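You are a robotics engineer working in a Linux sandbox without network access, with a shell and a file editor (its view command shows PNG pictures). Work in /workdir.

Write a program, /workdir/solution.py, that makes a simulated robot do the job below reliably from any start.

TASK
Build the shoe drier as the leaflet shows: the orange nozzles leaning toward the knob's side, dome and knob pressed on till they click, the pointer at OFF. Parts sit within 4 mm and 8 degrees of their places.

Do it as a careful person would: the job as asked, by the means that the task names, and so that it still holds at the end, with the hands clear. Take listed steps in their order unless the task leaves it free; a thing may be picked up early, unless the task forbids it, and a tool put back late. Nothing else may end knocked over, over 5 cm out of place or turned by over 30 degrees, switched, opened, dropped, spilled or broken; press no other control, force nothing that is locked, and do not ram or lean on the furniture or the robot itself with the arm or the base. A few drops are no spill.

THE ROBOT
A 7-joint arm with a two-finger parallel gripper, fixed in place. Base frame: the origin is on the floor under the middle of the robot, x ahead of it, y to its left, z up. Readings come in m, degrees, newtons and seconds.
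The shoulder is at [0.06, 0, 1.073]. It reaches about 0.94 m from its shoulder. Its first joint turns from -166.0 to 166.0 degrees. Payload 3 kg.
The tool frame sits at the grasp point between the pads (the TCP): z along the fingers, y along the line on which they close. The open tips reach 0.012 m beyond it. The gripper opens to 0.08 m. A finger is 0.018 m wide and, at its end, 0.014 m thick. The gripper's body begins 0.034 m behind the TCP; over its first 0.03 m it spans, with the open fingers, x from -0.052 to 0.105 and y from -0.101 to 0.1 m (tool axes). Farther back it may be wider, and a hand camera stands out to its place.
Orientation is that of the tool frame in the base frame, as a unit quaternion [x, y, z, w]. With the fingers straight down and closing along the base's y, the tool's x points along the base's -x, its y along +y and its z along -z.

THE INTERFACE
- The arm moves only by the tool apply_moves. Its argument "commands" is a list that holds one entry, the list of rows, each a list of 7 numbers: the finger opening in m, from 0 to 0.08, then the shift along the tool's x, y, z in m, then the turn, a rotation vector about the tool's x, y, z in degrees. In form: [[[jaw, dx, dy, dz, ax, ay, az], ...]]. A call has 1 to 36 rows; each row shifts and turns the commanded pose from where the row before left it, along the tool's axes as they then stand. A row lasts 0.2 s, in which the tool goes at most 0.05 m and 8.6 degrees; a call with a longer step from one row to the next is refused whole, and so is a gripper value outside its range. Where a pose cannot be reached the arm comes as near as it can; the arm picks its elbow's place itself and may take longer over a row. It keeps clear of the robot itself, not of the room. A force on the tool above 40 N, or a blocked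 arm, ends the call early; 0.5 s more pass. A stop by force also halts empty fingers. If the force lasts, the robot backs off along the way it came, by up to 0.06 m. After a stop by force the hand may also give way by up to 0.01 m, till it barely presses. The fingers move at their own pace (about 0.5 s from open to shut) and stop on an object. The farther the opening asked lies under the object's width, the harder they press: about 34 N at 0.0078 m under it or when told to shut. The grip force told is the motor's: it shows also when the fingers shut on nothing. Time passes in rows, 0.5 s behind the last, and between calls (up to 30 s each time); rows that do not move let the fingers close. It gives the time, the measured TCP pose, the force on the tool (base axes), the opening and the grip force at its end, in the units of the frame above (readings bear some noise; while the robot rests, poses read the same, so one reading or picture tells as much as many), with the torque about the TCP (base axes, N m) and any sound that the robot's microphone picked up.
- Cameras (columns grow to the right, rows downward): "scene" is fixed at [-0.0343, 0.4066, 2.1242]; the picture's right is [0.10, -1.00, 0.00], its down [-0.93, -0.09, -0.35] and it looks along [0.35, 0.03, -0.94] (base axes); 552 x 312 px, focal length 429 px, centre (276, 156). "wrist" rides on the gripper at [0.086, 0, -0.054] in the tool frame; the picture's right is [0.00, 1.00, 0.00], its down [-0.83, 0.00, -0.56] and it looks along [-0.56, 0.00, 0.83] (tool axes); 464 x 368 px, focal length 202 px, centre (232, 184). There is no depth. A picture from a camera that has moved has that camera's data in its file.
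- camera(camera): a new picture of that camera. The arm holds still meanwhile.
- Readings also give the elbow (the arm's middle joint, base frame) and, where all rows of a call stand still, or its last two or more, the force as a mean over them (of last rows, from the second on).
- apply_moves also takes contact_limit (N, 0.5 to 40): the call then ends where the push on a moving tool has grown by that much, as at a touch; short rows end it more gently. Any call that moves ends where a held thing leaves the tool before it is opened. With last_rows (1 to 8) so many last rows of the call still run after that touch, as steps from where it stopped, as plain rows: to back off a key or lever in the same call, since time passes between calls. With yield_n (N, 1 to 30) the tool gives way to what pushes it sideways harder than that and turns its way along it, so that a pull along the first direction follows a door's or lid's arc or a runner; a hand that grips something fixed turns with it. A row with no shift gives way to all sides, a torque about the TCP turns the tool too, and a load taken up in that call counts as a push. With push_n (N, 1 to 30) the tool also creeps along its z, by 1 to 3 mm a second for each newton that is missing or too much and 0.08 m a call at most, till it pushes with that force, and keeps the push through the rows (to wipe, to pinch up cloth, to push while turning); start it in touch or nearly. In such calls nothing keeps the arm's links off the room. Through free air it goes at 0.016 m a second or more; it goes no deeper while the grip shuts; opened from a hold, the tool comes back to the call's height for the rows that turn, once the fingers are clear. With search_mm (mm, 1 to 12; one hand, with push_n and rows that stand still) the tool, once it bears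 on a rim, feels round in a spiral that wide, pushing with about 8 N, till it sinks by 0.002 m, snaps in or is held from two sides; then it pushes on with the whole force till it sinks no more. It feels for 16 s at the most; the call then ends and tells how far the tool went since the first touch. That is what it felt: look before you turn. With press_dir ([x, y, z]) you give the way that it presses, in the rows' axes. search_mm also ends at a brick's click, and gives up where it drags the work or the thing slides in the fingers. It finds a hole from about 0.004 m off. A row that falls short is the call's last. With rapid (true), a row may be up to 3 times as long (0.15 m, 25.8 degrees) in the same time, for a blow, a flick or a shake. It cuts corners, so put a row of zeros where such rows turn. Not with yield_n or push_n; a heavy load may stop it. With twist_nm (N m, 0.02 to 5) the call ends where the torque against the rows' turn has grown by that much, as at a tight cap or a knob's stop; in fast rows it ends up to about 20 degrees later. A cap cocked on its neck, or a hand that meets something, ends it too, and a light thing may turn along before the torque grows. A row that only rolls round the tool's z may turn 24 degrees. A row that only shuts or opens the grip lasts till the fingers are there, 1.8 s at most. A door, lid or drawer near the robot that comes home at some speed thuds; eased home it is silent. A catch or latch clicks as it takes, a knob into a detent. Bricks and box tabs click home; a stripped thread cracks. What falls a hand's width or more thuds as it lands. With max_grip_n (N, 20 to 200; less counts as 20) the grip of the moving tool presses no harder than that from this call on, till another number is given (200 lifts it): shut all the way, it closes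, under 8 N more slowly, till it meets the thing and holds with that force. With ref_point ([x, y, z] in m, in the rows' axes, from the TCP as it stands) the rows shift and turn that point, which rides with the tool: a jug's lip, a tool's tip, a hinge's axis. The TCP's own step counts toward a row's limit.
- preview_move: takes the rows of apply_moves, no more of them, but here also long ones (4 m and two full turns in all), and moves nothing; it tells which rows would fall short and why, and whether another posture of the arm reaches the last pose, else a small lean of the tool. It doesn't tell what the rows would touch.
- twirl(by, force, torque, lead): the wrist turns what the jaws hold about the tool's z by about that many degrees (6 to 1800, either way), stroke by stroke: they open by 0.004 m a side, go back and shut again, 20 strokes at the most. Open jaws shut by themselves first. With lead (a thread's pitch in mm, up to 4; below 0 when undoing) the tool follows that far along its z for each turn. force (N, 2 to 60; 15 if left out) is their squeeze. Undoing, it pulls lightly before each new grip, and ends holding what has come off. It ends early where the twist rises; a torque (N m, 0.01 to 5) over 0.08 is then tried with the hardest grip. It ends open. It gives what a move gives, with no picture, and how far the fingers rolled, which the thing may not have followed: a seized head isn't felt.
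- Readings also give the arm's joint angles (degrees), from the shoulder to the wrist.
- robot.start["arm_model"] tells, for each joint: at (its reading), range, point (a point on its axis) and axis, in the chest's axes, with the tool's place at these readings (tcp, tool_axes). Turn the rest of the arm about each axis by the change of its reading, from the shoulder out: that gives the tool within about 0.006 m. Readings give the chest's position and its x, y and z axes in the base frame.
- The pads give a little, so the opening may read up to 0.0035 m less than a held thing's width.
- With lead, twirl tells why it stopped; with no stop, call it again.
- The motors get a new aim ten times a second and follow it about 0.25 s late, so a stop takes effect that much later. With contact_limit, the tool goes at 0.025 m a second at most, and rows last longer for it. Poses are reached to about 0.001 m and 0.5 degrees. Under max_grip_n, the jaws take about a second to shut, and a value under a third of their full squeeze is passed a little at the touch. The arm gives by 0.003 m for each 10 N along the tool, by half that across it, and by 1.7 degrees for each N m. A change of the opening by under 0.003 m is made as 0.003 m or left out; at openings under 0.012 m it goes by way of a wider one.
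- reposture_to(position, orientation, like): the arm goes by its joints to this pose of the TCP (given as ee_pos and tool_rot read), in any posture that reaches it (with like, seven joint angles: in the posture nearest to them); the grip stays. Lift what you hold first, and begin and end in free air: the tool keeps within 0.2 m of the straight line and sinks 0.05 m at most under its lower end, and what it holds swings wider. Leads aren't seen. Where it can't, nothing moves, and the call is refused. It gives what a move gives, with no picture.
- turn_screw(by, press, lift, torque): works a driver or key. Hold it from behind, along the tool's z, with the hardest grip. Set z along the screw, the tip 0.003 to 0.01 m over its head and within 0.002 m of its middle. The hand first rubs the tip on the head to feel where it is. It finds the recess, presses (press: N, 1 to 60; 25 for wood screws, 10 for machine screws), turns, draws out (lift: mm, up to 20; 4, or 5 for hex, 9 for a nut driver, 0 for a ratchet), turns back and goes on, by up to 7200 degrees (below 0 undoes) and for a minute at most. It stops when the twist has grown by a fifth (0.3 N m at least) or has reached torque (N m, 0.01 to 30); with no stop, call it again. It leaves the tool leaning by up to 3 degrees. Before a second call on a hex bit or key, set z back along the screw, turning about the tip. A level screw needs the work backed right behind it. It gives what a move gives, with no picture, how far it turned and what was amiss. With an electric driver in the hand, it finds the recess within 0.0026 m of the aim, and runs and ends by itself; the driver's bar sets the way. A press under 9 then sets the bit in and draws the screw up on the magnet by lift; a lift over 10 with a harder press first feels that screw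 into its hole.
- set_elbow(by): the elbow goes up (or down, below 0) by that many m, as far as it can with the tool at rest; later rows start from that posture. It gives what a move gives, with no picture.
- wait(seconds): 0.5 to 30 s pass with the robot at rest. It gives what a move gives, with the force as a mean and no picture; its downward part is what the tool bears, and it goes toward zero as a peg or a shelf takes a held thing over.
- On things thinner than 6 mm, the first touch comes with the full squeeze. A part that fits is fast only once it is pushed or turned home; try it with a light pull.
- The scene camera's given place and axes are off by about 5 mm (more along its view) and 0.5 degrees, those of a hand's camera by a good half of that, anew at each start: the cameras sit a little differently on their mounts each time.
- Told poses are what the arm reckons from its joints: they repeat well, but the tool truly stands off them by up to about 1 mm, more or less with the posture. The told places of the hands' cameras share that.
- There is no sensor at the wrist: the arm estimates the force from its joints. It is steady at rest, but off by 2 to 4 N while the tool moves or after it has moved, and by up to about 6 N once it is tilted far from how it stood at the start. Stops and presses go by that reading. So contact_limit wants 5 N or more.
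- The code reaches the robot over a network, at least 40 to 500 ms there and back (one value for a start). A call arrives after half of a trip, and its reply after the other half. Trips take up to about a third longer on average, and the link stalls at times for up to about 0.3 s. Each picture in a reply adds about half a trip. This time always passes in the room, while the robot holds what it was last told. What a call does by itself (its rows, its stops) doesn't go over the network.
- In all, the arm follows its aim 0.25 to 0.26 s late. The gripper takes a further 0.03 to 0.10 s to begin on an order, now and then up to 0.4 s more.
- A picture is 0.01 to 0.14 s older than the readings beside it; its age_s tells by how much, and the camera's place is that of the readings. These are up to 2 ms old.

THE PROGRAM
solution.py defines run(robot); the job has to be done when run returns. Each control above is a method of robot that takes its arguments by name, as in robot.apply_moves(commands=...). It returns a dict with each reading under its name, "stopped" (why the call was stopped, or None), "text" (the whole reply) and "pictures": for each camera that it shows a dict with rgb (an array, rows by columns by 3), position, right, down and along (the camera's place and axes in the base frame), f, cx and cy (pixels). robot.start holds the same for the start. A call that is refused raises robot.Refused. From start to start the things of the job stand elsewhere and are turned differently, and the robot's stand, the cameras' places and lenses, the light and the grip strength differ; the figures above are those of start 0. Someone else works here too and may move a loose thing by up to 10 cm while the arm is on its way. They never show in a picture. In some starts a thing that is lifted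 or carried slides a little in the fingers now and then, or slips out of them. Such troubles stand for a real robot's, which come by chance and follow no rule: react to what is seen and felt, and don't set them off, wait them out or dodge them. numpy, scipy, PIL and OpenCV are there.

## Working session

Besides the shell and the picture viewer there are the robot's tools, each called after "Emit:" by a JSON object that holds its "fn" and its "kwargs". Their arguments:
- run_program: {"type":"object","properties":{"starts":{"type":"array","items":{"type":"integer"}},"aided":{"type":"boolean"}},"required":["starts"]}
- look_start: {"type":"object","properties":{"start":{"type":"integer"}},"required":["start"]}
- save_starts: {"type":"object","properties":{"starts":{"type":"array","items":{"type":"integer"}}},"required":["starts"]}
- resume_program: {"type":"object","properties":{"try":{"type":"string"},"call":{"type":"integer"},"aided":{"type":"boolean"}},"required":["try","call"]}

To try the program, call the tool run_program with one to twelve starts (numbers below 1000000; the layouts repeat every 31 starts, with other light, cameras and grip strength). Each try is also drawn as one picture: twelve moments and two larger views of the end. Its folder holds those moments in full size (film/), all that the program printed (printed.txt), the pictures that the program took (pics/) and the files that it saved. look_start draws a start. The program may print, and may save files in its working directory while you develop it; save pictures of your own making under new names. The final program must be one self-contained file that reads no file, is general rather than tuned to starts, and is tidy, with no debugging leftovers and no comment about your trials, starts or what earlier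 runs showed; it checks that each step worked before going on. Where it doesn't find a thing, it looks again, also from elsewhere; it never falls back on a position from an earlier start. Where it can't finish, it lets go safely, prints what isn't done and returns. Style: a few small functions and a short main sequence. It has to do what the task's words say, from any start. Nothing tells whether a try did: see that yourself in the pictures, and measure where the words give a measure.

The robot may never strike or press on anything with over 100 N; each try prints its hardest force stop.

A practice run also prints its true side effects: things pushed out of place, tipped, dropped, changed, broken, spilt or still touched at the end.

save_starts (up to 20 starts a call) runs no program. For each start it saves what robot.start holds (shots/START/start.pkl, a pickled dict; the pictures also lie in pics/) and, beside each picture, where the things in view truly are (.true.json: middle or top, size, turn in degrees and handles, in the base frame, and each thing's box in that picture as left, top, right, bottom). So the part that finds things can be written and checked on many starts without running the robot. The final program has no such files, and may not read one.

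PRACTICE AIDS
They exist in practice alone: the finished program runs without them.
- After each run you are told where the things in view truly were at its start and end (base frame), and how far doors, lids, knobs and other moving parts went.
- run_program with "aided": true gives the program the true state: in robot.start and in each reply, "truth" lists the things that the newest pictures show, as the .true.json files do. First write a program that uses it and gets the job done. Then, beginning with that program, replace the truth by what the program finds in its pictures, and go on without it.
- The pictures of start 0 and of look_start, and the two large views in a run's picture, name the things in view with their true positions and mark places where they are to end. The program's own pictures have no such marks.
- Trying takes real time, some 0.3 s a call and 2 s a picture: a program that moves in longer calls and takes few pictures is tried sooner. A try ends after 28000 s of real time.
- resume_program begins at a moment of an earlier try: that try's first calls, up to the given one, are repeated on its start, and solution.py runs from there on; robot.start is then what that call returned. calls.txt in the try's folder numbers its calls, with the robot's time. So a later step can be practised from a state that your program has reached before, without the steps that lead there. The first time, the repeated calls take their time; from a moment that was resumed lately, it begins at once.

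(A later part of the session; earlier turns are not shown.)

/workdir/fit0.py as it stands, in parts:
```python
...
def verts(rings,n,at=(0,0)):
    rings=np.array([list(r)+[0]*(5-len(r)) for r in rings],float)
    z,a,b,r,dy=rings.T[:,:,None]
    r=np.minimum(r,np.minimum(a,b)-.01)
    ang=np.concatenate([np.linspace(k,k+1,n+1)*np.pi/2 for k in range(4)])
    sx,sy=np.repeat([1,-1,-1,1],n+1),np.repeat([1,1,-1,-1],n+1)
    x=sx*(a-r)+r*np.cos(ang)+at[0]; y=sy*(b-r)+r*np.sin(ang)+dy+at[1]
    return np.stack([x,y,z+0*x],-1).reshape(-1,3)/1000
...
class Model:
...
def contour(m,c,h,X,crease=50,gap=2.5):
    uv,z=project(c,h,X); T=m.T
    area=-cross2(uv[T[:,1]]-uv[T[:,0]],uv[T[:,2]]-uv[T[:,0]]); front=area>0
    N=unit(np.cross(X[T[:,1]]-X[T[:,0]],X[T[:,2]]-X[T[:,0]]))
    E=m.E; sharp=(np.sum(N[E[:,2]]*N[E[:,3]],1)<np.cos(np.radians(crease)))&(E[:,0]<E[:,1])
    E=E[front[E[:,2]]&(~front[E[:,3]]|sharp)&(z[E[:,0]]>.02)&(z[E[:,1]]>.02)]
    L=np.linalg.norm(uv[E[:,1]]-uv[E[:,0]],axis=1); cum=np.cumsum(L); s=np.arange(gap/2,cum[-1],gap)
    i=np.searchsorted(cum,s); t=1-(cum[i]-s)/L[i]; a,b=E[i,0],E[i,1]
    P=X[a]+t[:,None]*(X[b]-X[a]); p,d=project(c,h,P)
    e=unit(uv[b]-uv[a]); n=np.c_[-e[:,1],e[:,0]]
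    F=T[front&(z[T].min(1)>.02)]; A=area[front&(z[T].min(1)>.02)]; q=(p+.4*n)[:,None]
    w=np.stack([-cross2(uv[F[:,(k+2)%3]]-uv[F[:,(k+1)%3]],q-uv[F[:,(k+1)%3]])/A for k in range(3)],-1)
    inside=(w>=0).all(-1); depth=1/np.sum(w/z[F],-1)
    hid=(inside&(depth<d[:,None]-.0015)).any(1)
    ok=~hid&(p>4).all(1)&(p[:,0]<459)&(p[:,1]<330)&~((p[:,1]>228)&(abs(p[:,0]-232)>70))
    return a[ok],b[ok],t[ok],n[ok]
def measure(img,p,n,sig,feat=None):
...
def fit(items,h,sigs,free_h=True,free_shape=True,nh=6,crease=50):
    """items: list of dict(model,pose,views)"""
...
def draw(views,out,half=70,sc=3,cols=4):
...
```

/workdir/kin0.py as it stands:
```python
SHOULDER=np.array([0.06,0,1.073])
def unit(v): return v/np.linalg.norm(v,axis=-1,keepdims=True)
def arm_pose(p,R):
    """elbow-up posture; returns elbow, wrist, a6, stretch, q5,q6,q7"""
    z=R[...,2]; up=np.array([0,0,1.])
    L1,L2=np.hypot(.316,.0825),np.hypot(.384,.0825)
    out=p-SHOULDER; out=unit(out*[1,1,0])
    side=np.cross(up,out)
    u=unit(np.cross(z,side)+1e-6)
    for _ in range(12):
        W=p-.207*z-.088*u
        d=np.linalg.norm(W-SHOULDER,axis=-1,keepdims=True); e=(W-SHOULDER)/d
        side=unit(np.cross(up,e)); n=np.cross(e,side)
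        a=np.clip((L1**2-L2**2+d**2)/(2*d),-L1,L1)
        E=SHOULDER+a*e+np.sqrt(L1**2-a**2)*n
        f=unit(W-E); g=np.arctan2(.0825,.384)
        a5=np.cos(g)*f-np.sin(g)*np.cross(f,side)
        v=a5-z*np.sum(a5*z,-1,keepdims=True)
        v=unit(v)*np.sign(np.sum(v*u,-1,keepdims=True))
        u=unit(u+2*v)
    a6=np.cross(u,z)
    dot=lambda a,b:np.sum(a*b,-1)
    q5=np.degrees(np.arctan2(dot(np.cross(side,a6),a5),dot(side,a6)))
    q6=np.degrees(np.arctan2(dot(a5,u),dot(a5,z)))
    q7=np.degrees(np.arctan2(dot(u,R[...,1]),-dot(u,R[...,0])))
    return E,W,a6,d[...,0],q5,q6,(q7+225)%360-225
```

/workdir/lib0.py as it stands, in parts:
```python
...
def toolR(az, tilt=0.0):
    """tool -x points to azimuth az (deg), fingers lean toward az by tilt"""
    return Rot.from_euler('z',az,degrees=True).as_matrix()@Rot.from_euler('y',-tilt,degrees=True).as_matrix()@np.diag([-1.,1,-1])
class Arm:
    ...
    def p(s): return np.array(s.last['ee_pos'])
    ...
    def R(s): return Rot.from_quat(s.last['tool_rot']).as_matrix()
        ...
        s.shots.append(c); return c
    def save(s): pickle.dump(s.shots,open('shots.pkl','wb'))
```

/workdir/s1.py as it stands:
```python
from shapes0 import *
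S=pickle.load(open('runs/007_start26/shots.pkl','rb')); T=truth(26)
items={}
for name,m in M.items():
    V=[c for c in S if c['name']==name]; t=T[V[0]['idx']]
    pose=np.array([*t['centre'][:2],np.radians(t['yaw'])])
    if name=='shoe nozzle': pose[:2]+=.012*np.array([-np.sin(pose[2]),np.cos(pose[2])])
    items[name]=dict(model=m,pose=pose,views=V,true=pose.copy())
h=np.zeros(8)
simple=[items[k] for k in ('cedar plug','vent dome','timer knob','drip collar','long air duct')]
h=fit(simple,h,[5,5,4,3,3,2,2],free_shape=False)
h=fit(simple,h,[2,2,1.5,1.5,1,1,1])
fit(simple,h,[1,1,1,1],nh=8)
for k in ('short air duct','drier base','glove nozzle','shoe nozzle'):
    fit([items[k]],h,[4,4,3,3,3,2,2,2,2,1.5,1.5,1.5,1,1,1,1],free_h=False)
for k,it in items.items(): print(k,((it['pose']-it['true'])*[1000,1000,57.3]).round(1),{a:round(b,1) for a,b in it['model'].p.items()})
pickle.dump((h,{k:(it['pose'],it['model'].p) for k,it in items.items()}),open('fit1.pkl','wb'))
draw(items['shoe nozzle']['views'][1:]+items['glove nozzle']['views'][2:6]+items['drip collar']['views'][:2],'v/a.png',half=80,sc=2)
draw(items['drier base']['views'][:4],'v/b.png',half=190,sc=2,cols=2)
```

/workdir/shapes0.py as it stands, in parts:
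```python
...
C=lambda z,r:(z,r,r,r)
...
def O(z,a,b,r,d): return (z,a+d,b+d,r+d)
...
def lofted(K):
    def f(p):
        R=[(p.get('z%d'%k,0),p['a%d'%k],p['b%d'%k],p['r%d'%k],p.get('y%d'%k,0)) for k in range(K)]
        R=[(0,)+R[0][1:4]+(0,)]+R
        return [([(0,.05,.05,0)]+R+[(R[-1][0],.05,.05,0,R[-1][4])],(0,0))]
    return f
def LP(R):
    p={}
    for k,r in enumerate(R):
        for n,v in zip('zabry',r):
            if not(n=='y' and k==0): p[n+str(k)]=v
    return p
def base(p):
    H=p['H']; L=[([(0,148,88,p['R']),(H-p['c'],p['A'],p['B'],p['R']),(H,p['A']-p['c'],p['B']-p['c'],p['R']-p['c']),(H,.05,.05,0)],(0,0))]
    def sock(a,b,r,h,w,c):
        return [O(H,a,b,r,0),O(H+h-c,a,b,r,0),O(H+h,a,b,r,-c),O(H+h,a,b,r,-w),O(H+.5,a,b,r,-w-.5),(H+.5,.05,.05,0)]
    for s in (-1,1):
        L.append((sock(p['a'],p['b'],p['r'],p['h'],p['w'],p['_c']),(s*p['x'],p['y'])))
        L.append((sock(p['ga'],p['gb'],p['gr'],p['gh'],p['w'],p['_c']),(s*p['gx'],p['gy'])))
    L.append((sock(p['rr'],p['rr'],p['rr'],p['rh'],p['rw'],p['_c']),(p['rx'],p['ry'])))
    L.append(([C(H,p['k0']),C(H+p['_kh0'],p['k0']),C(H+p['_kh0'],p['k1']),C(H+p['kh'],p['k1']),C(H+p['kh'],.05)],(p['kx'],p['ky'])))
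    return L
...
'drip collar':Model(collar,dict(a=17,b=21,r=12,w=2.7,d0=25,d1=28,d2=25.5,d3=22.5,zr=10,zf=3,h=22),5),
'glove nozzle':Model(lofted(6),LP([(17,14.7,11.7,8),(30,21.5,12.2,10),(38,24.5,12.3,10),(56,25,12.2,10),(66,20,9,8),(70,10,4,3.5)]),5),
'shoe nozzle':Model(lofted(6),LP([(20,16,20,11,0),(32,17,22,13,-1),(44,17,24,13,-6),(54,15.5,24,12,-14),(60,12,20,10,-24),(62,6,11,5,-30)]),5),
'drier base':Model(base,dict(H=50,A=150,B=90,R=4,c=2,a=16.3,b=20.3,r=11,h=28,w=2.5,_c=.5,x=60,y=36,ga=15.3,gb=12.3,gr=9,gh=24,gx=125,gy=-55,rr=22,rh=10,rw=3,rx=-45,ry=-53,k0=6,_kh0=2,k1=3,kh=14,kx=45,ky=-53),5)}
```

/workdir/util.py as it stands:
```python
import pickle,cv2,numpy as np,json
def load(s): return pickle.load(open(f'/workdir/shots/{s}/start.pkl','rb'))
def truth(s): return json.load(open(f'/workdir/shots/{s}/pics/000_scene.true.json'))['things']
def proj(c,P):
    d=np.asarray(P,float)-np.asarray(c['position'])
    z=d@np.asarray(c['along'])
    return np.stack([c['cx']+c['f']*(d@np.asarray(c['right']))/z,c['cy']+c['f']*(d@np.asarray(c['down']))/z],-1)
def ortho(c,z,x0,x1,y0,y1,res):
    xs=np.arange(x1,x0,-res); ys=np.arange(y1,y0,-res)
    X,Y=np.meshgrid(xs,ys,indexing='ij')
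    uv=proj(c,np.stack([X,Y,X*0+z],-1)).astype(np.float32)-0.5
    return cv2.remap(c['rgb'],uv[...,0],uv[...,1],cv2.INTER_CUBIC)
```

View /workdir/v/a.png

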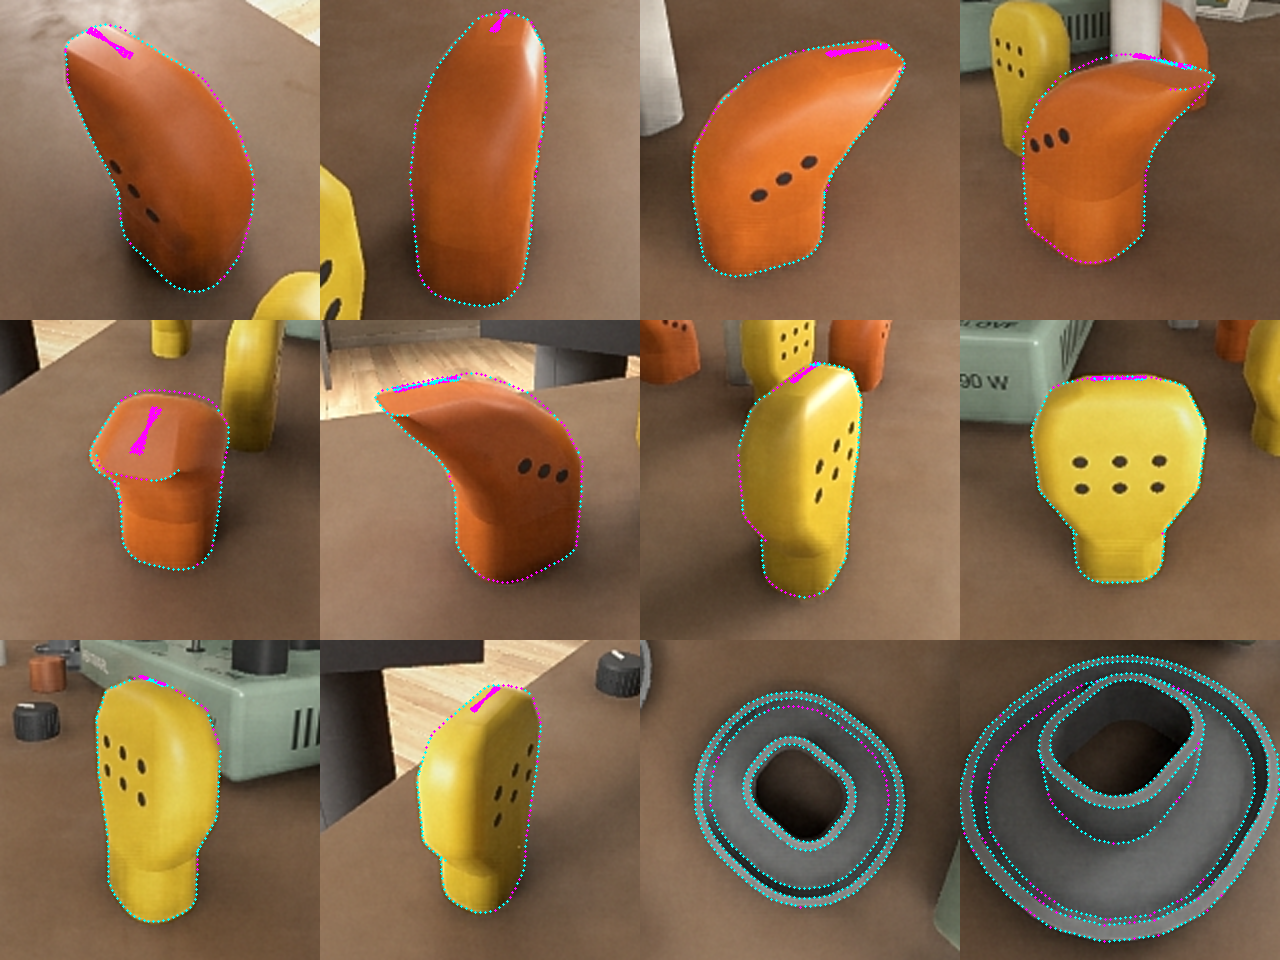

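View /workdir/v/b.png

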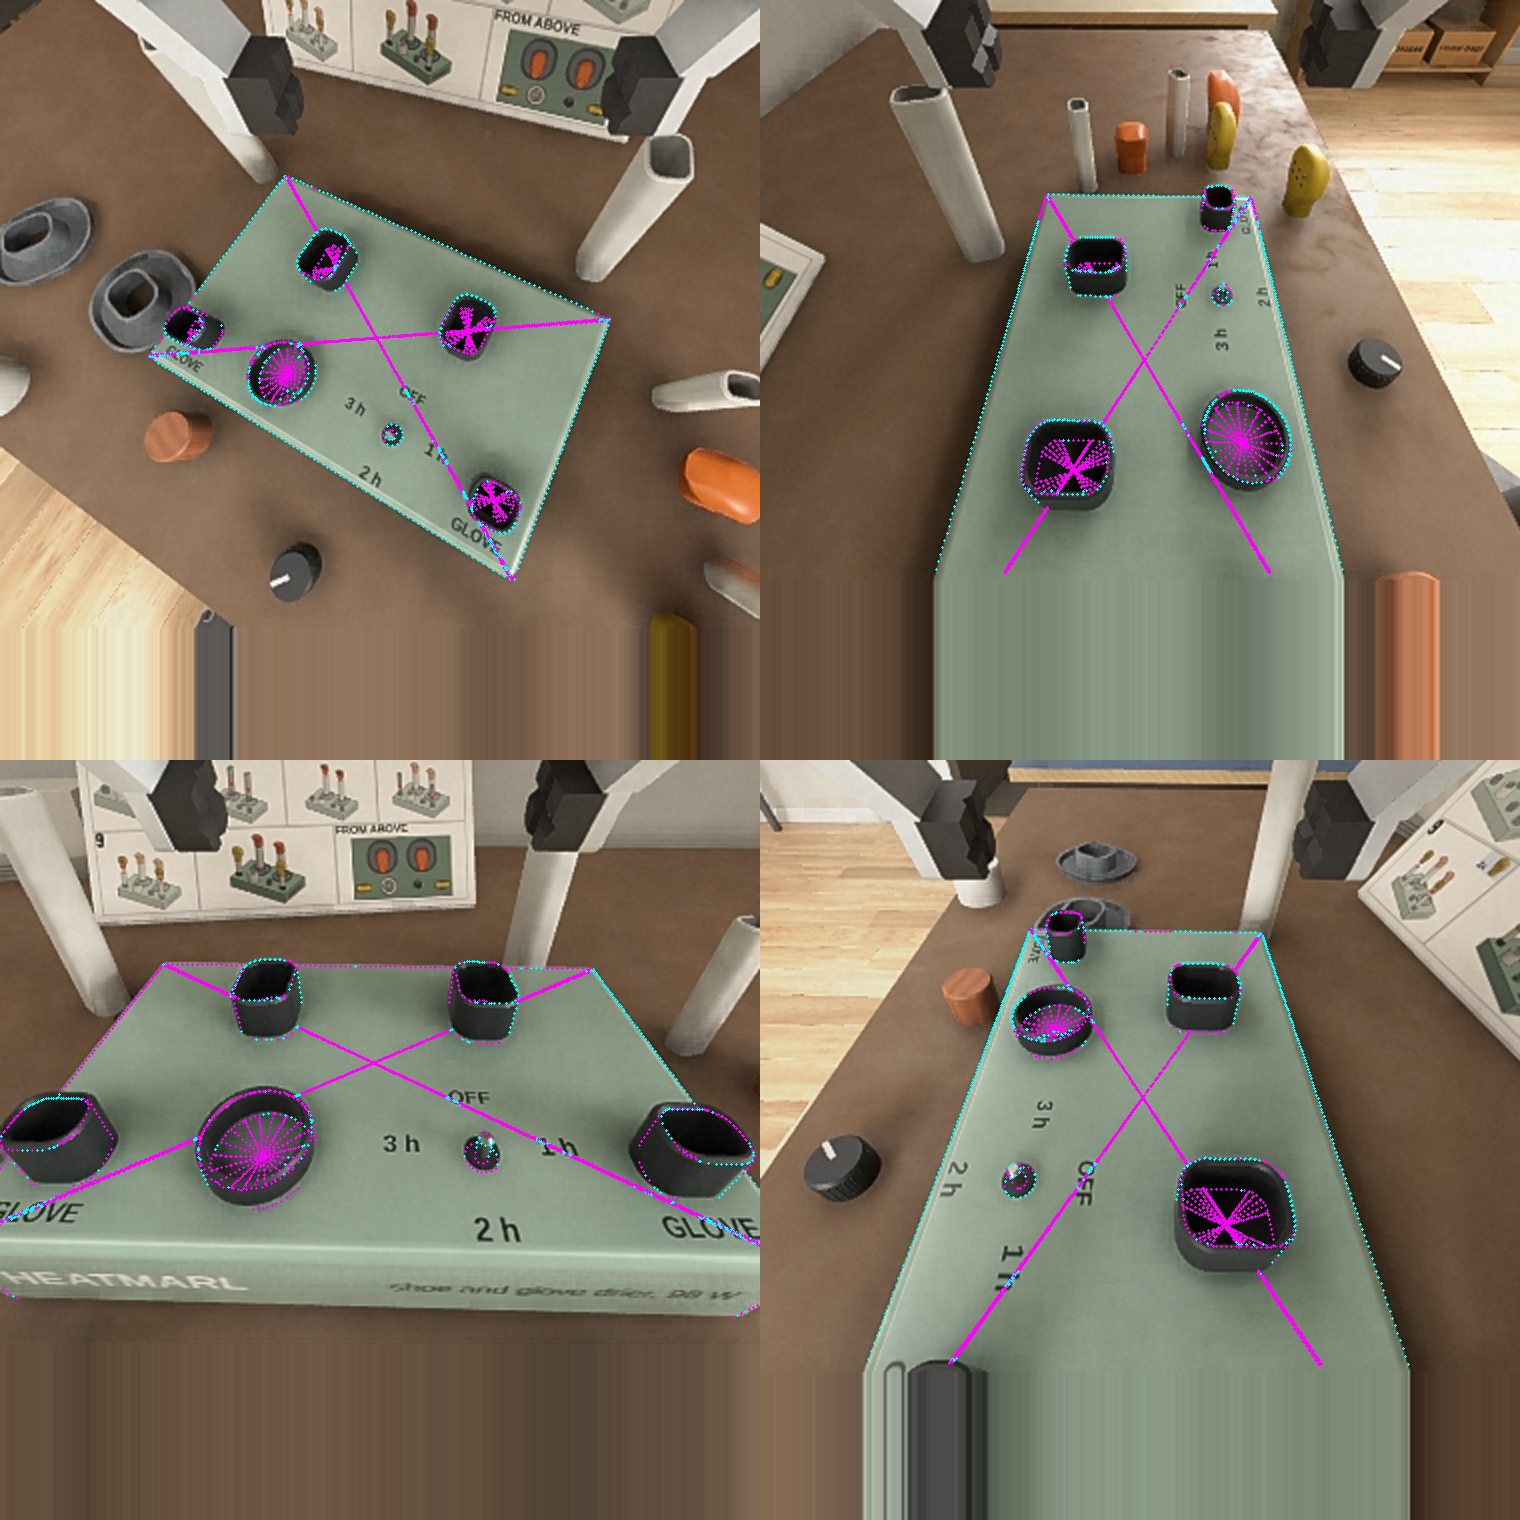

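```bash
cd /workdir; python3 - <<'E'
s=open('fit0.py').read()
s=s.replace("+1e-12)","+1e-30)").replace("r=np.minimum(r,np.minimum(a,b)-.01)","r=np.clip(r,.005,np.minimum(a,b)*.999)")
s=s.replace("&(E[:,0]<E[:,1])\n","&(E[:,0]<E[:,1])&(abs(X[E[:,0],2]-X[E[:,1],2])<1e-6)\n")
s=s.replace("    return a[ok],b[ok],t[ok],n[ok]","    ok&=np.abs(area[E[i,2]])>1e-3\n    return a[ok],b[ok],t[ok],n[ok]")
open('fit0.py','w').write(s)
s=open('shapes0.py').read()
s=s.replace("(0,.05,.05,0)","(0,.05,.05,.03)").replace("(R[-1][0],.05,.05,0,R[-1][4])","(R[-1][0],R[-1][1]*.01,R[-1][2]*.01,R[-1][3]*.01,R[-1][4])").replace("[(0,.05,.05,.03)]+R","[(0,R[0][1]*.01,R[0][2]*.01,R[0][3]*.01)]+R")
i=s.index("def base"); j=s.index("M={")
s=s[:i]+'''def cap(r): return (r[0],r[1]*.01,r[2]*.01,r[3]*.01)
def solid(R): return [cap(R[0])]+R+[cap(R[-1])]
def base(p):
    H=p['H']; L=[(solid([(p['z0'],p['A'],p['B'],p['R']),(H-p['c'],p['A'],p['B'],p['R']),(H,p['A']-p['c'],p['B']-p['c'],p['R']-p['c']/2)]),(0,0))]
    def sock(a,b,r,h,c): return [O(H,a,b,r,0),O(H+h-c,a,b,r,0),O(H+h,a,b,r,-c)]
    for s in (-1,1):
        L.append((solid(sock(p['a'],p['b'],p['r'],p['h'],p['_c'])),(s*p['x'],p['y'])))
        L.append((solid(sock(p['ga'],p['gb'],p['gr'],p['gh'],p['_c'])),(s*p['gx'],p['gy'])))
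    L.append((sock(p['rr'],p['rr'],p['rr'],p['rh'],p['_c'])+[C(H+p['rh'],p['ri']+p['rc']),C(H+p['rh']-p['rc'],p['ri']),C(H,p['ri']),C(H,p['rr'])],(p['rx'],p['ry'])))
    L.append((solid([C(H,p['k0']),C(H+p['_kh0'],p['k0']),C(H+p['_kh0'],p['k1']),C(H+p['kh'],p['k1'])]),(p['kx'],p['ky'])))
    return L
'''+s[j:]
i=s.index("'drier base':Model")
s=s[:i]+"'drier base':Model(base,dict(z0=3,H=51,A=150,B=90,R=4,c=2,a=16,b=20,r=11,h=28,_c=.5,x=60,y=34,ga=15,gb=12,gr=9,gh=24,gx=122,gy=-56,rr=22,rh=12,ri=18.5,rc=1,rx=-45,ry=-53,k0=6.5,_kh0=1.5,k1=3,kh=14,kx=45,ky=-53),5)}\n"
s=s.replace("LP([(17,14.7,11.7,8),(30,21.5,12.2,10),(38,24.5,12.3,10),(56,25,12.2,10),(66,20,9,8),(70,10,4,3.5)])","LP([(18,15.5,12.5,10),(29,22,11,9),(35,25,10,8),(56,25,10,8),(66,20,8,6.7),(70,12,4,3)])")
s=s.replace("LP([(20,16,20,11,0),(32,17,22,13,-1),(44,17,24,13,-6),(54,15.5,24,12,-14),(60,12,20,10,-24),(62,6,11,5,-30)])","LP([(21,16.5,20.5,12,0),(32,17,21,12.6,-2.3),(44,17,21.6,13,-9),(55,15,20.7,11.8,-19),(62,10,15,7,-28)])").replace("lofted(6),LP([(21","lofted(5),LP([(21")
open('shapes0.py','w').write(s)
s=open('s1.py').read()
s=s.replace("h=np.zeros(8)","h=np.r_[.00094,-.00258,-.00221,.001,.002,0]").replace("fit(simple,h,[1,1,1,1],nh=8)\n","").replace("h=fit(simple,h,[5,5,4,3,3,2,2],free_shape=False)","h=fit(simple,h,[3,2,2],free_shape=False)")
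s=s.replace("for k in ('short","items['drier base']['crease']=120;items['glove nozzle']['crease']=120;items['shoe nozzle']['crease']=120\nfor k in ('short")
s=s.replace("for k,it in items.items(): print","h=fit(list(items.values()),h,[1,1,1,1,1,1])\nfor k,it in items.items(): print")
s=s.replace("draw(items['drier base']['views'][:4],'v/b.png',half=190,sc=2,cols=2)","draw(items['drier base']['views'][1:3],'v/b.png',half=190,sc=2,cols=2)")
open('s1.py','w').write(s)
E
time python3 s1.py
```

```text
res [0.4, 0.82, 0.82, 0.84, 0.36] h [ 0.99 -2.1  -2.64] [ 0.1   0.11 -0.04] []
res [0.22, 0.23, 0.26, 0.2, 0.15] h [ 0.97 -2.59 -2.41] [ 0.05  0.1  -0.01] []
res [0.22] h [ 0.97 -2.59 -2.41] [ 0.05  0.1  -0.01] []
res [0.18] h [ 0.97 -2.59 -2.41] [ 0.05  0.1  -0.01] []
res [0.16] h [ 0.97 -2.59 -2.41] [ 0.05  0.1  -0.01] []
res [0.27] h [ 0.97 -2.59 -2.41] [ 0.05  0.1  -0.01] []
res [0.22, 0.23, 0.25, 0.15, 0.21, 0.21, 0.15, 0.25, 0.17] h [ 1.06 -2.81 -1.85] [0.02 0.06 0.  ] []
cedar plug [-0.2  0.  -4.1] {'r': 17.8, 'c0': 1.3, 'c': 1.8, 'h': 30.6}
vent dome [-0.5 -0.   1.9] {'r': 25.8, 'c0': -0.1, 'c': 3.5, 'h': 37.5}
timer knob [-1.1  0.2 11.8] {'r': 14.9, 'c0': -0.0, 'c': 2.1, 'h': 19.9}
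long air duct [-0.4  0.6 -0.2] {'a': 13.0, 'b': 17.0, 'r': 8.9, 'w': 2.7, 'c0': 1.6, 'c': 1.1, 'h': 159.4}
short air duct [-1.   0.8 -0.6] {'a': 12.1, 'b': 9.1, 'r': 7.3, 'w': 2.7, 'c0': 1.7, 'c': 1.2, 'h': 99.4}
drip collar [-1.   0.3  0.3] {'a': 16.9, 'b': 20.9, 'r': 12.6, 'w': 3.2, 'd0': 25.1, 'd1': 28.0, 'd2': 24.9, 'd3': 21.9, 'zr': 8.4, 'zf': 2.6, 'h': 21.4}
glove nozzle [-0.7  0.6 -0.1] {'z0': 18.1, 'a0': 15.6, 'b0': 12.5, 'r0': 10.6, 'z1': 29.1, 'a1': 21.7, 'b1': 10.7, 'r1': 8.8, 'z2': 35.4, 'a2': 24.9, 'b2': 9.7, 'r2': 7.4, 'z3': 55.7, 'a3': 24.9, 'b3': 10.1, 'r3': 8.2, 'z4': 65.3, 'a4': 20.0, 'b4': 8.2, 'r4': 6.6, 'z5': 69.5, 'a5': 10.8, 'b5': 4.6, 'r5': 2.6}
shoe nozzle [ 0.2  0.4 -0.6] {'z0': 21.3, 'a0': 16.4, 'b0': 20.6, 'r0': 12.8, 'z1': 32.2, 'a1': 17.1, 'b1': 21.2, 'r1': 13.1, 'y1': -2.4, 'z2': 45.4, 'a2': 17.7, 'b2': 21.4, 'r2': 14.9, 'y2': -10.4, 'z3': 55.8, 'a3': 15.1, 'b3': 19.2, 'r3': 10.9, 'y3': -21.0, 'z4': 61.3, 'a4': 9.4, 'b4': 12.5, 'r4': 6.0, 'y4': -31.3}
drier base [-0.1  1.   0.1] {'z0': 8.2, 'H': 54.7, 'A': 149.4, 'B': 89.4, 'R': 4.8, 'c': 3.8, 'a': 16.4, 'b': 20.3, 'r': 12.3, 'h': 22.8, '_c': 0.5, 'x': 59.8, 'y': 33.7, 'ga': 15.3, 'gb': 12.4, 'gr': 10.4, 'gh': 22.8, 'gx': 119.6, 'gy': -54.9, 'rr': 22.6, 'rh': 12.2, 'ri': 18.5, 'rc': 3.8, 'rx': -44.9, 'ry': -51.8, 'k0': 6.9, '_kh0': 1.5, 'k1': 2.6, 'kh': 11.4, 'kx': 44.9, 'ky': -51.9}
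real	0m13.141s
user	0m21.432s
sys	0m0.635s
```

View /workdir/v/b.png

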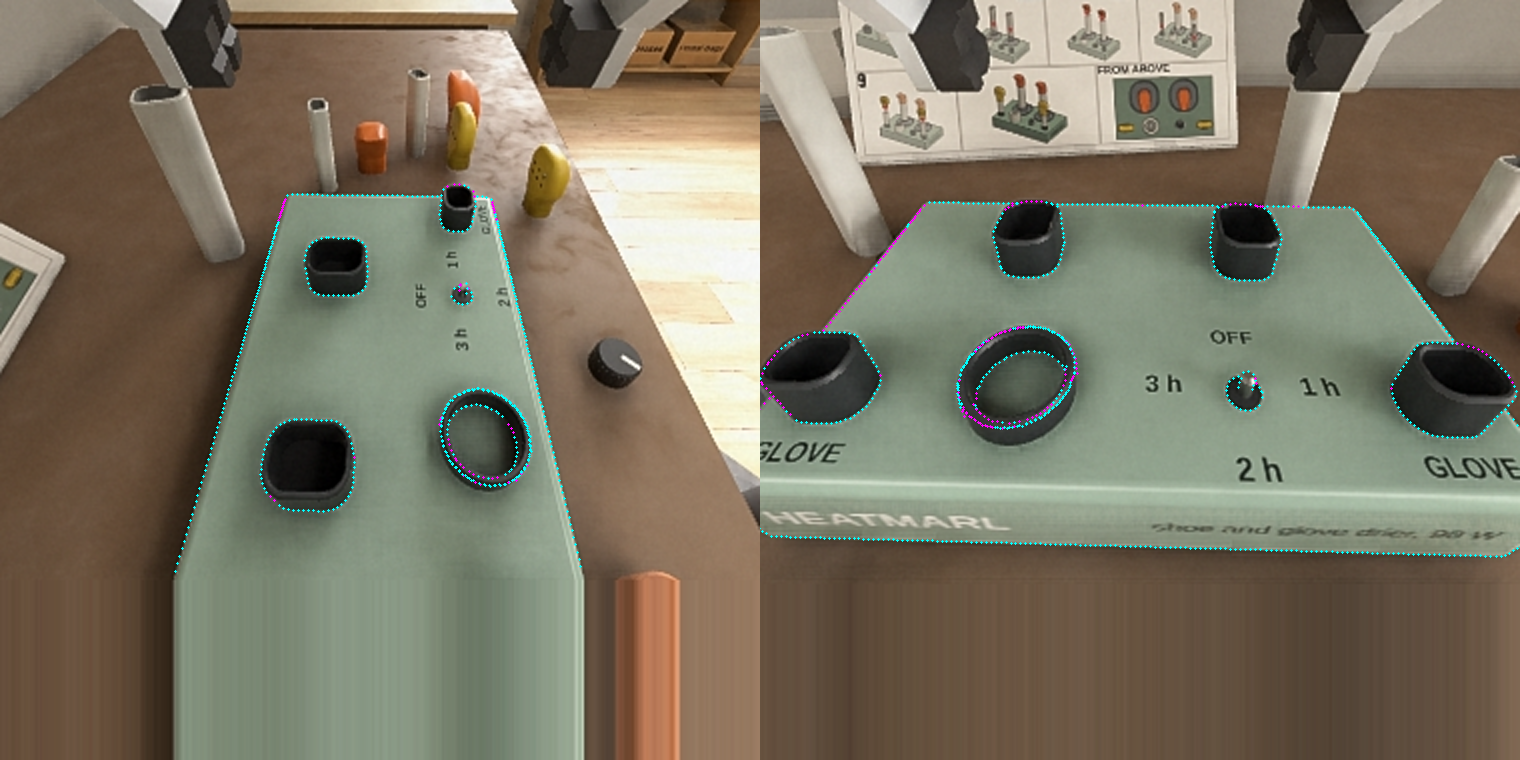

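```bash
cd /workdir; python3 -c "
import pickle
h,d=pickle.load(open('fit1.pkl','rb'))
for k,(p,_) in d.items(): print(k,p.round(5).tolist())
"
cat >> kin0.py <<'E'
def posture(p,R):
    E,W,a6,d,q5,q6,q7=arm_pose(np.array(p,float),R)
    e=E-SHOULDER; w=W-SHOULDER; q1=np.arctan2(w[1],w[0]); o=np.array([np.cos(q1),np.sin(q1),0])
    q2=np.arctan2(e@o,e[2])-np.arctan2(.0825,.316)
    f=W-E; q4=np.arctan2(f@o,f[2])+np.arctan2(.0825,.384)-q2
    return [float(x) for x in (*np.degrees([q1,q2,0,q4]),q5,q6,q7)]
E
cat lib0.py kin0.py > solution.py; cat >> solution.py <<'E'
def run(robot):
    a=Arm(robot)
    def rep(p,R):
        q=posture(p,R)
        a.last=robot.reposture_to(position=list(map(float,p)),orientation=Rot.from_matrix(R).as_quat().tolist(),like=q)
        print('rep',np.round((a.p-p)*1000,1),np.round(q,1),a.last['joint angles'],a.last['t'])
    def rows(r,**k):
        a.last=robot.apply_moves(commands=[r],**k); print(len(r),a.last['t'],a.last['ee_pos'],a.last['tool_rot'],a.last['force'],a.last['stopped'])
    Z=[0.08,0,0,0,0,0,0]
    rep([.35,.35,1.05],toolR(45))
    print(a.last['text'])
    rows([Z]);rows([Z]);rows([Z]*3)
    rows([[.08,0,0,.04,0,0,0]]*2); rows([Z]); rows([Z]);rows([Z]*3)
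    for i in range(5): rows([[.08,0.0003,0,0,0,0,0]])
    for i in range(5): rows([[.08,0,0.0003,0,0,0,0]])
    rows([[.08,0,0,-.04,0,0,0]]*2+[Z]*2); rows([Z]);
    for i in range(3):
        rows([[.08,0,.04,0,0,0,0]]*3); rows([[.08,0,-.04,0,0,0,0]]*3)
    rep([.35,.35,1.05],toolR(45+180)); rows([Z]); rows([Z])
    rep([.35,.35,1.05],toolR(45-110));rows([Z])
    rep([.1,.6,1.05],toolR(45+180,-30));rows([Z])
    rep([.66,.3,1.05],toolR(0,30));rows([Z])
    print(robot.preview_move(commands=[[[.08,-.2,0,0,0,0,0]]]))
E
```

```text
cedar plug [0.27778, 0.39304, -0.26309]
vent dome [0.11355, 0.48598, 0.8714]
timer knob [0.34888, 0.27723, 1.82981]
long air duct [0.37162, 0.63563, 0.18852]
short air duct [0.63096, 0.18678, -0.23676]
drip collar [0.24595, 0.52433, -2.61361]
glove nozzle [0.47826, 0.16562, 2.49402]
shoe nozzle [0.6211, 0.10994, 0.98505]
drier base [0.4499, 0.40898, -0.78415]
```

Emit:
{"fn": "run_program", "kwargs": {"starts": [26]}}

```text
start 26: the program ran to its end; ended at 55 s after 36 calls; force stops 0; side effects: none; picture: runs/008_start26/film.png
truly, at the start (base frame, m): drier base middle [0.45, 0.408, 0.779], turned -45.0 degrees; cedar plug middle [0.278, 0.393, 0.755], turned -11.0 degrees; drip collar middle [0.148, 0.622, 0.751], turned -82.0 degrees; long air duct middle [0.647, 0.425, 0.82], turned -28.0 degrees; shoe nozzle middle [0.642, 0.245, 0.771], turned -131.0 degrees; short air duct middle [0.654, 0.299, 0.79], turned -31.0 degrees; glove nozzle middle [0.479, 0.165, 0.775], turned 143.0 degrees; drip collar middle [0.247, 0.524, 0.751], turned -150.0 degrees; long air duct middle [0.372, 0.635, 0.82], turned 11.0 degrees; shoe nozzle middle [0.631, 0.103, 0.771], turned 57.0 degrees; short air duct middle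 [0.632, 0.186, 0.79], turned -13.0 degrees; glove nozzle middle [0.583, 0.164, 0.775], turned -40.0 degrees; vent dome middle [0.114, 0.486, 0.758], turned 48.0 degrees; timer knob middle [0.35, 0.277, 0.75], turned 93.0 degrees
truly, at the end (base frame, m): drier base middle [0.45, 0.408, 0.779], turned -45.0 degrees; drip collar middle [0.148, 0.622, 0.751], turned -82.0 degrees; long air duct middle [0.647, 0.425, 0.82], turned -28.0 degrees; shoe nozzle middle [0.642, 0.245, 0.771], turned -131.0 degrees; short air duct middle [0.654, 0.299, 0.79], turned -31.0 degrees; glove nozzle middle [0.479, 0.165, 0.775], turned 143.0 degrees; drip collar middle [0.247, 0.524, 0.751], turned -150.0 degrees; long air duct middle [0.372, 0.635, 0.82], turned 11.0 degrees; shoe nozzle middle [0.631, 0.103, 0.771], turned 57.0 degrees; short air duct middle [0.632, 0.186, 0.79], turned -13.0 degrees; glove nozzle middle [0.583, 0.164, 0.775], turned -40.0 degrees; vent dome middle [0.114, 0.486, 0.758], turned 48.0 degrees; timer knob middle [0.35, 0.277, 0.75], turned 93.0 degrees

1 9.9 [0.3499, 0.3499, 0.9705] [-0.383, 0.924, -0.001, -0.001] [1.8, -1.2, 0.1] None
1 10.7 [0.3498, 0.3499, 0.9705] [-0.383, 0.924, -0.001, -0.001] [1.8, -1.2, 0.1] None
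1 11.4 [0.3498, 0.3499, 0.9705] [-0.383, 0.924, -0.001, -0.001] [1.8, -1.3, 0.1] None
1 12.2 [0.3493, 0.3493, 0.9701] [-0.383, 0.924, -0.001, -0.001] [-0.1, -1.3, 0.8] None
1 13.0 [0.3493, 0.3493, 0.9701] [-0.383, 0.924, -0.001, -0.001] [-0.1, -1.2, 0.8] None
1 13.8 [0.3493, 0.3493, 0.9701] [-0.383, 0.924, -0.001, -0.001] [-0.1, -1.2, 0.7] None
1 14.6 [0.3484, 0.3492, 0.9704] [-0.383, 0.924, -0.001, -0.001] [0.4, -1.1, 0.0] None
1 15.3 [0.3484, 0.3492, 0.9703] [-0.383, 0.924, -0.001, -0.001] [0.3, -1.1, 0.0] None
1 16.1 [0.348, 0.3501, 0.97] [-0.383, 0.924, -0.001, -0.001] [0.1, -1.5, 0.8] None
1 16.9 [0.3481, 0.3501, 0.9701] [-0.383, 0.924, -0.001, -0.001] [0.1, -1.4, 0.8] None
4 18.3 [0.3475, 0.35, 1.0499] [-0.383, 0.924, 0.0, 0.001] [0.8, -1.4, -0.2] None
1 19.1 [0.3476, 0.3501, 1.0497] [-0.383, 0.924, -0.001, 0.0] [0.8, -1.3, -0.2] None
3 20.3 [0.2627, 0.4353, 1.0497] [-0.382, 0.924, -0.001, 0.001] [1.5, -0.8, -0.1] None
3 21.6 [0.3478, 0.3499, 1.0501] [-0.383, 0.924, 0.0, 0.001] [1.8, -1.1, -0.4] None
3 23.6 [0.264, 0.4339, 1.0498] [-0.383, 0.924, 0.0, 0.001] [0.5, -1.0, 0.4] None
3 25.5 [0.3474, 0.35, 1.0498] [-0.383, 0.924, -0.001, 0.0] [1.1, -0.4, 0.7] None
3 26.7 [0.2622, 0.4355, 1.0499] [-0.382, 0.924, -0.002, 0.001] [0.4, -0.8, 0.3] None
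3 27.9 [0.3475, 0.3502, 1.0502] [-0.383, 0.924, 0.001, 0.0] [0.9, -1.8, 0.5] None
rep [ 0.1  0.2 -0.1] [  50.4  -14.5    0.   137.9    0.    56.6 -174.6] [50.2, -14.6, 0.2, 138.0, -0.1, 56.4, -174.7] 32.9
1 33.7 [0.35, 0.3504, 1.0499] [0.924, 0.383, 0.002, 0.0] [0.9, -0.2, -0.7] None
1 34.5 [0.35, 0.3504, 1.0499] [0.924, 0.383, 0.002, 0.0] [0.9, -0.2, -0.7] None
rep [ 0.8 -0.2  0.1] [ 50.4 -14.5   0.  137.9   0.   56.6 115.4] [49.9, -14.6, 0.4, 138.0, 0.1, 56.4, 115.1] 42.0
1 42.8 [0.3507, 0.3499, 1.0501] [0.536, 0.844, 0.002, 0.0] [0.8, 0.2, 0.2] None
rep [-0.3 -0.1 -0.2] [  88.9    2.6    0.   125.2  -36.8   35.4 -108.8] [71.4, 2.7, 17.7, 125.2, -37.9, 35.8, -108.1] 48.9
1 49.6 [0.0998, 0.5999, 1.0497] [0.892, 0.37, 0.239, -0.099] [1.5, -0.1, -0.1] None
rep [ 0.   0.2 -0.1] [ 27.5  12.2   0.  114.6 -28.4  29.1  49.5] [27.6, 12.1, -0.1, 114.7, -27.8, 28.8, 48.9] 54.1
1 54.9 [0.6599, 0.3003, 1.05] [-0.002, 0.966, 0.002, 0.258] [0.9, -0.4, 1.5] None
{'stopped': None, 'text': 'every row is in reach', 'every row is in reach': '', 'pictures': {}}
```

```bash
cd /workdir; cat $(ls -d runs/*start26 | tail -1)/printed.txt | head -48
```

```text
rep [ 0.4 -0.5  0. ] [ 50.4 -14.5   0.  137.9   0.   56.6   5.4] [49.7, -14.5, 0.5, 137.8, 0.2, 56.9, 5.1] 2.6
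t: 2.6
ee_pos: [0.3504, 0.3495, 1.05]
tool_rot: [-0.383, 0.924, -0.001, -0.001]
force: [0.8, 0.4, -0.4]
moment: [-0.02, 0.08, 0.02]
grip_width: 0.0799
gripper_force: 0.1
joint angles: [49.7, -14.5, 0.5, 137.8, 0.2, 56.9, 5.1]
elbow: [0.0598, 0.001, 1.4]
chest position: [-0.0001, -0.0001, 1.0731]
chest axes: [[1.0, -0.0001, 0.0], [0.0001, 1.0, 0.0], [0.0, 0.0, 1.0]]
1 3.4 [0.35, 0.3497, 1.0499] [-0.383, 0.924, -0.001, -0.001] [0.6, 0.4, -0.3] None
1 4.2 [0.35, 0.3498, 1.05] [-0.383, 0.924, -0.001, -0.001] [0.6, 0.4, -0.4] None
3 5.4 [0.35, 0.3498, 1.05] [-0.383, 0.924, -0.001, -0.001] [0.6, 0.4, -0.4] None
2 6.3 [0.3497, 0.3501, 0.9703] [-0.383, 0.924, -0.002, -0.002] [1.9, -1.3, 0.6] None
1 7.1 [0.3498, 0.3499, 0.9705] [-0.383, 0.924, -0.001, -0.001] [1.8, -1.3, 0.1] None
1 7.9 [0.3498, 0.3499, 0.9705] [-0.383, 0.924, -0.001, -0.001] [1.9, -1.2, 0.2] None
3 9.1 [0.3498, 0.3499, 0.9705] [-0.383, 0.924, -0.001, -0.001] [1.8, -1.3, 0.2] None
1 9.9 [0.3499, 0.3499, 0.9705] [-0.383, 0.924, -0.001, -0.001] [1.8, -1.2, 0.1] None
1 10.7 [0.3498, 0.3499, 0.9705] [-0.383, 0.924, -0.001, -0.001] [1.8, -1.2, 0.1] None
1 11.4 [0.3498, 0.3499, 0.9705] [-0.383, 0.924, -0.001, -0.001] [1.8, -1.3, 0.1] None
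1 12.2 [0.3493, 0.3493, 0.9701] [-0.383, 0.924, -0.001, -0.001] [-0.1, -1.3, 0.8] None
1 13.0 [0.3493, 0.3493, 0.9701] [-0.383, 0.924, -0.001, -0.001] [-0.1, -1.2, 0.8] None
1 13.8 [0.3493, 0.3493, 0.9701] [-0.383, 0.924, -0.001, -0.001] [-0.1, -1.2, 0.7] None
1 14.6 [0.3484, 0.3492, 0.9704] [-0.383, 0.924, -0.001, -0.001] [0.4, -1.1, 0.0] None
1 15.3 [0.3484, 0.3492, 0.9703] [-0.383, 0.924, -0.001, -0.001] [0.3, -1.1, 0.0] None
1 16.1 [0.348, 0.3501, 0.97] [-0.383, 0.924, -0.001, -0.001] [0.1, -1.5, 0.8] None
1 16.9 [0.3481, 0.3501, 0.9701] [-0.383, 0.924, -0.001, -0.001] [0.1, -1.4, 0.8] None
4 18.3 [0.3475, 0.35, 1.0499] [-0.383, 0.924, 0.0, 0.001] [0.8, -1.4, -0.2] None
1 19.1 [0.3476, 0.3501, 1.0497] [-0.383, 0.924, -0.001, 0.0] [0.8, -1.3, -0.2] None
3 20.3 [0.2627, 0.4353, 1.0497] [-0.382, 0.924, -0.001, 0.001] [1.5, -0.8, -0.1] None
3 21.6 [0.3478, 0.3499, 1.0501] [-0.383, 0.924, 0.0, 0.001] [1.8, -1.1, -0.4] None
3 23.6 [0.264, 0.4339, 1.0498] [-0.383, 0.924, 0.0, 0.001] [0.5, -1.0, 0.4] None
3 25.5 [0.3474, 0.35, 1.0498] [-0.383, 0.924, -0.001, 0.0] [1.1, -0.4, 0.7] None
3 26.7 [0.2622, 0.4355, 1.0499] [-0.382, 0.924, -0.002, 0.001] [0.4, -0.8, 0.3] None
3 27.9 [0.3475, 0.3502, 1.0502] [-0.383, 0.924, 0.001, 0.0] [0.9, -1.8, 0.5] None
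rep [ 0.1  0.2 -0.1] [  50.4  -14.5    0.   137.9    0.    56.6 -174.6] [50.2, -14.6, 0.2, 138.0, -0.1, 56.4, -174.7] 32.9
1 33.7 [0.35, 0.3504, 1.0499] [0.924, 0.383, 0.002, 0.0] [0.9, -0.2, -0.7] None
1 34.5 [0.35, 0.3504, 1.0499] [0.924, 0.383, 0.002, 0.0] [0.9, -0.2, -0.7] None
rep [ 0.8 -0.2  0.1] [ 50.4 -14.5   0.  137.9   0.   56.6 115.4] [49.9, -14.6, 0.4, 138.0, 0.1, 56.4, 115.1] 42.0
1 42.8 [0.3507, 0.3499, 1.0501] [0.536, 0.844, 0.002, 0.0] [0.8, 0.2, 0.2] None
rep [-0.3 -0.1 -0.2] [  88.9    2.6    0.   125.2  -36.8   35.4 -108.8] [71.4, 2.7, 17.7, 125.2, -37.9, 35.8, -108.1] 48.9
1 49.6 [0.0998, 0.5999, 1.0497] [0.892, 0.37, 0.239, -0.099] [1.5, -0.1, -0.1] None
rep [ 0.   0.2 -0.1] [ 27.5  12.2   0.  114.6 -28.4  29.1  49.5] [27.6, 12.1, -0.1, 114.7, -27.8, 28.8, 48.9] 54.1
1 54.9 [0.6599, 0.3003, 1.05] [-0.002, 0.966, 0.002, 0.258] [0.9, -0.4, 1.5] None
{'stopped': None, 'text': 'every row is in reach', 'every row is in reach': '', 'pictures': {}}
```

```bash
cd /workdir; cat > lib2.py <<'E'
class Arm2:
    def __init__(s,robot):
        s.r=robot; s.last=robot.start; s.jaw=0.08; s.shots=[]; s.sync()
    def sync(s): s.cp=np.array(s.last['ee_pos']); s.cR=Rot.from_quat(s.last['tool_rot']).as_matrix()
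    @property
    def p(s): return np.array(s.last['ee_pos'])
    def say(s,tag):
        L=s.last; extra={k:v for k,v in L.items() if k not in ('text','t','ee_pos','tool_rot','force','moment','grip_width','gripper_force','joint angles','elbow','chest position','chest axes','truth','pictures',"joints allow a turn about the tool's z of") and v is not None}
        print(tag,L['t'],L['ee_pos'],'e',np.round((s.p-s.cp)*1000,1),'F',L['force'],'M',L['moment'],'w',L['grip_width'],L['gripper_force'],extra)
    def rep(s,p,R):
        s.last=s.r.reposture_to(position=list(map(float,p)),orientation=Rot.from_matrix(R).as_quat().tolist(),like=posture(p,R)); s.cp=np.array(p,float); s.cR=R
    def go(s,p=None,R=None,jaw=None,step=0.04,still=1,tag=None,**kw):
        p0,R0=s.cp,s.cR
        p=p0 if p is None else np.array(p,float); R=R0 if R is None else R
        if jaw is not None: s.jaw=jaw
        rv=Rot.from_matrix(R0.T@R).as_rotvec(degrees=True)
        n=max(1,int(np.ceil(max(np.linalg.norm(p-p0)/step,np.linalg.norm(rv)/8))))
        rows=[];Rc=R0
        for i in range(n):
            rows.append([s.jaw,*(Rc.T@(p-p0)/n),*(rv/n)]); Rc=Rc@Rot.from_rotvec(rv/n,degrees=True).as_matrix()
        rows=[[float(x) for x in r] for r in rows]+[[s.jaw,0,0,0,0,0,0]]*still
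        s.last=s.r.apply_moves(commands=[rows],**kw); s.cp,s.cR=p,R
        if tag or s.last['stopped']: s.say(tag)
        if s.last['stopped'] or 'push_n' in kw: s.cp=s.p
    def shot(s,name='',cam='wrist'):
        r=s.r.camera(camera=cam)
        c=dict(r['pictures'][cam]); c['name']=name; c['p']=s.p; c['R']=s.cR; c['truth']=r.get('truth'); c['w']=s.last['grip_width']
        s.shots.append(c); return c
    def save(s): pickle.dump(s.shots,open('shots.pkl','wb'))
E
cat lib0.py kin0.py lib2.py > solution.py; cat >> solution.py <<'E'
def run(robot):
    a=Arm2(robot)
    B=np.array([0.4499,0.40898]); by=np.degrees(-0.78415); RB=Rot.from_euler('z',by,degrees=True).as_matrix()[:2,:2]
    def pp(name,xy,az,gz,opn,seat,sz,az2,rim,push):
        print('=====',name)
        a.rep([*xy,1.10],toolR(az)); a.go([*xy,.74+gz+.03],jaw=opn); a.go([*xy,.74+gz],step=.015); a.shot(name+' open')
        a.go(jaw=0,still=2,tag='grip'); a.shot(name+' shut'); a.go([*xy,1.12],tag='lift')
        S=B+RB@np.array(seat)/1000
        a.rep([*S,1.12],toolR(az2)); a.go([*S,.795+rim+gz+.006],tag='above'); a.shot(name+' above')
        a.go([*S,.795+sz+gz-.004],step=.005,still=0,contact_limit=6,tag='down')
        a.go(still=5,push_n=push,tag='push'); a.shot(name+' in')
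        print('seat',round(a.p[2]-gz-.795,4))
        a.go(jaw=opn,still=1,tag='open'); a.go([*S,a.p[2]+.04],step=.02); a.shot(name+' done'); a.go([*S,1.12])
    pp('plug',[0.27778, 0.39304],45,.027,.055,(-45,-52),0,45,.012,5)
    pp('dome',[0.11355, 0.48598],90,.024,.07,(-45,-52),0,45,.031,28)
    pp('knob',[0.34888, 0.27723],93-90,.016,.05,(45,-52),0,by,.012,28)
    pp('collar',[0.24595, 0.52433],np.degrees(-2.61361)+270,.021,.056,(-60,34),0,by+90,.024,5)
    pp('long',[0.37162, 0.63563],np.degrees(.18852)+90,.145,.05,(-60,34),0,by+90,.024,8)
    pp('shoe',[0.6211, 0.10994],np.degrees(.98505)-90,.042,.055,(-60,34),.14,by-90,.16,8)
    pp('short',[0.63096, 0.18678],np.degrees(-.23676),.085,.04,(120,-55),0,by,.024,8)
    pp('glove',[0.47826, 0.16562],np.degrees(2.494)-180,.052,.045,(120,-55),.08,by,.1,8)
    a.rep([.35,.3,1.1],toolR(45)); a.shot('end'); a.save()
E
```

```text
(no output)
```

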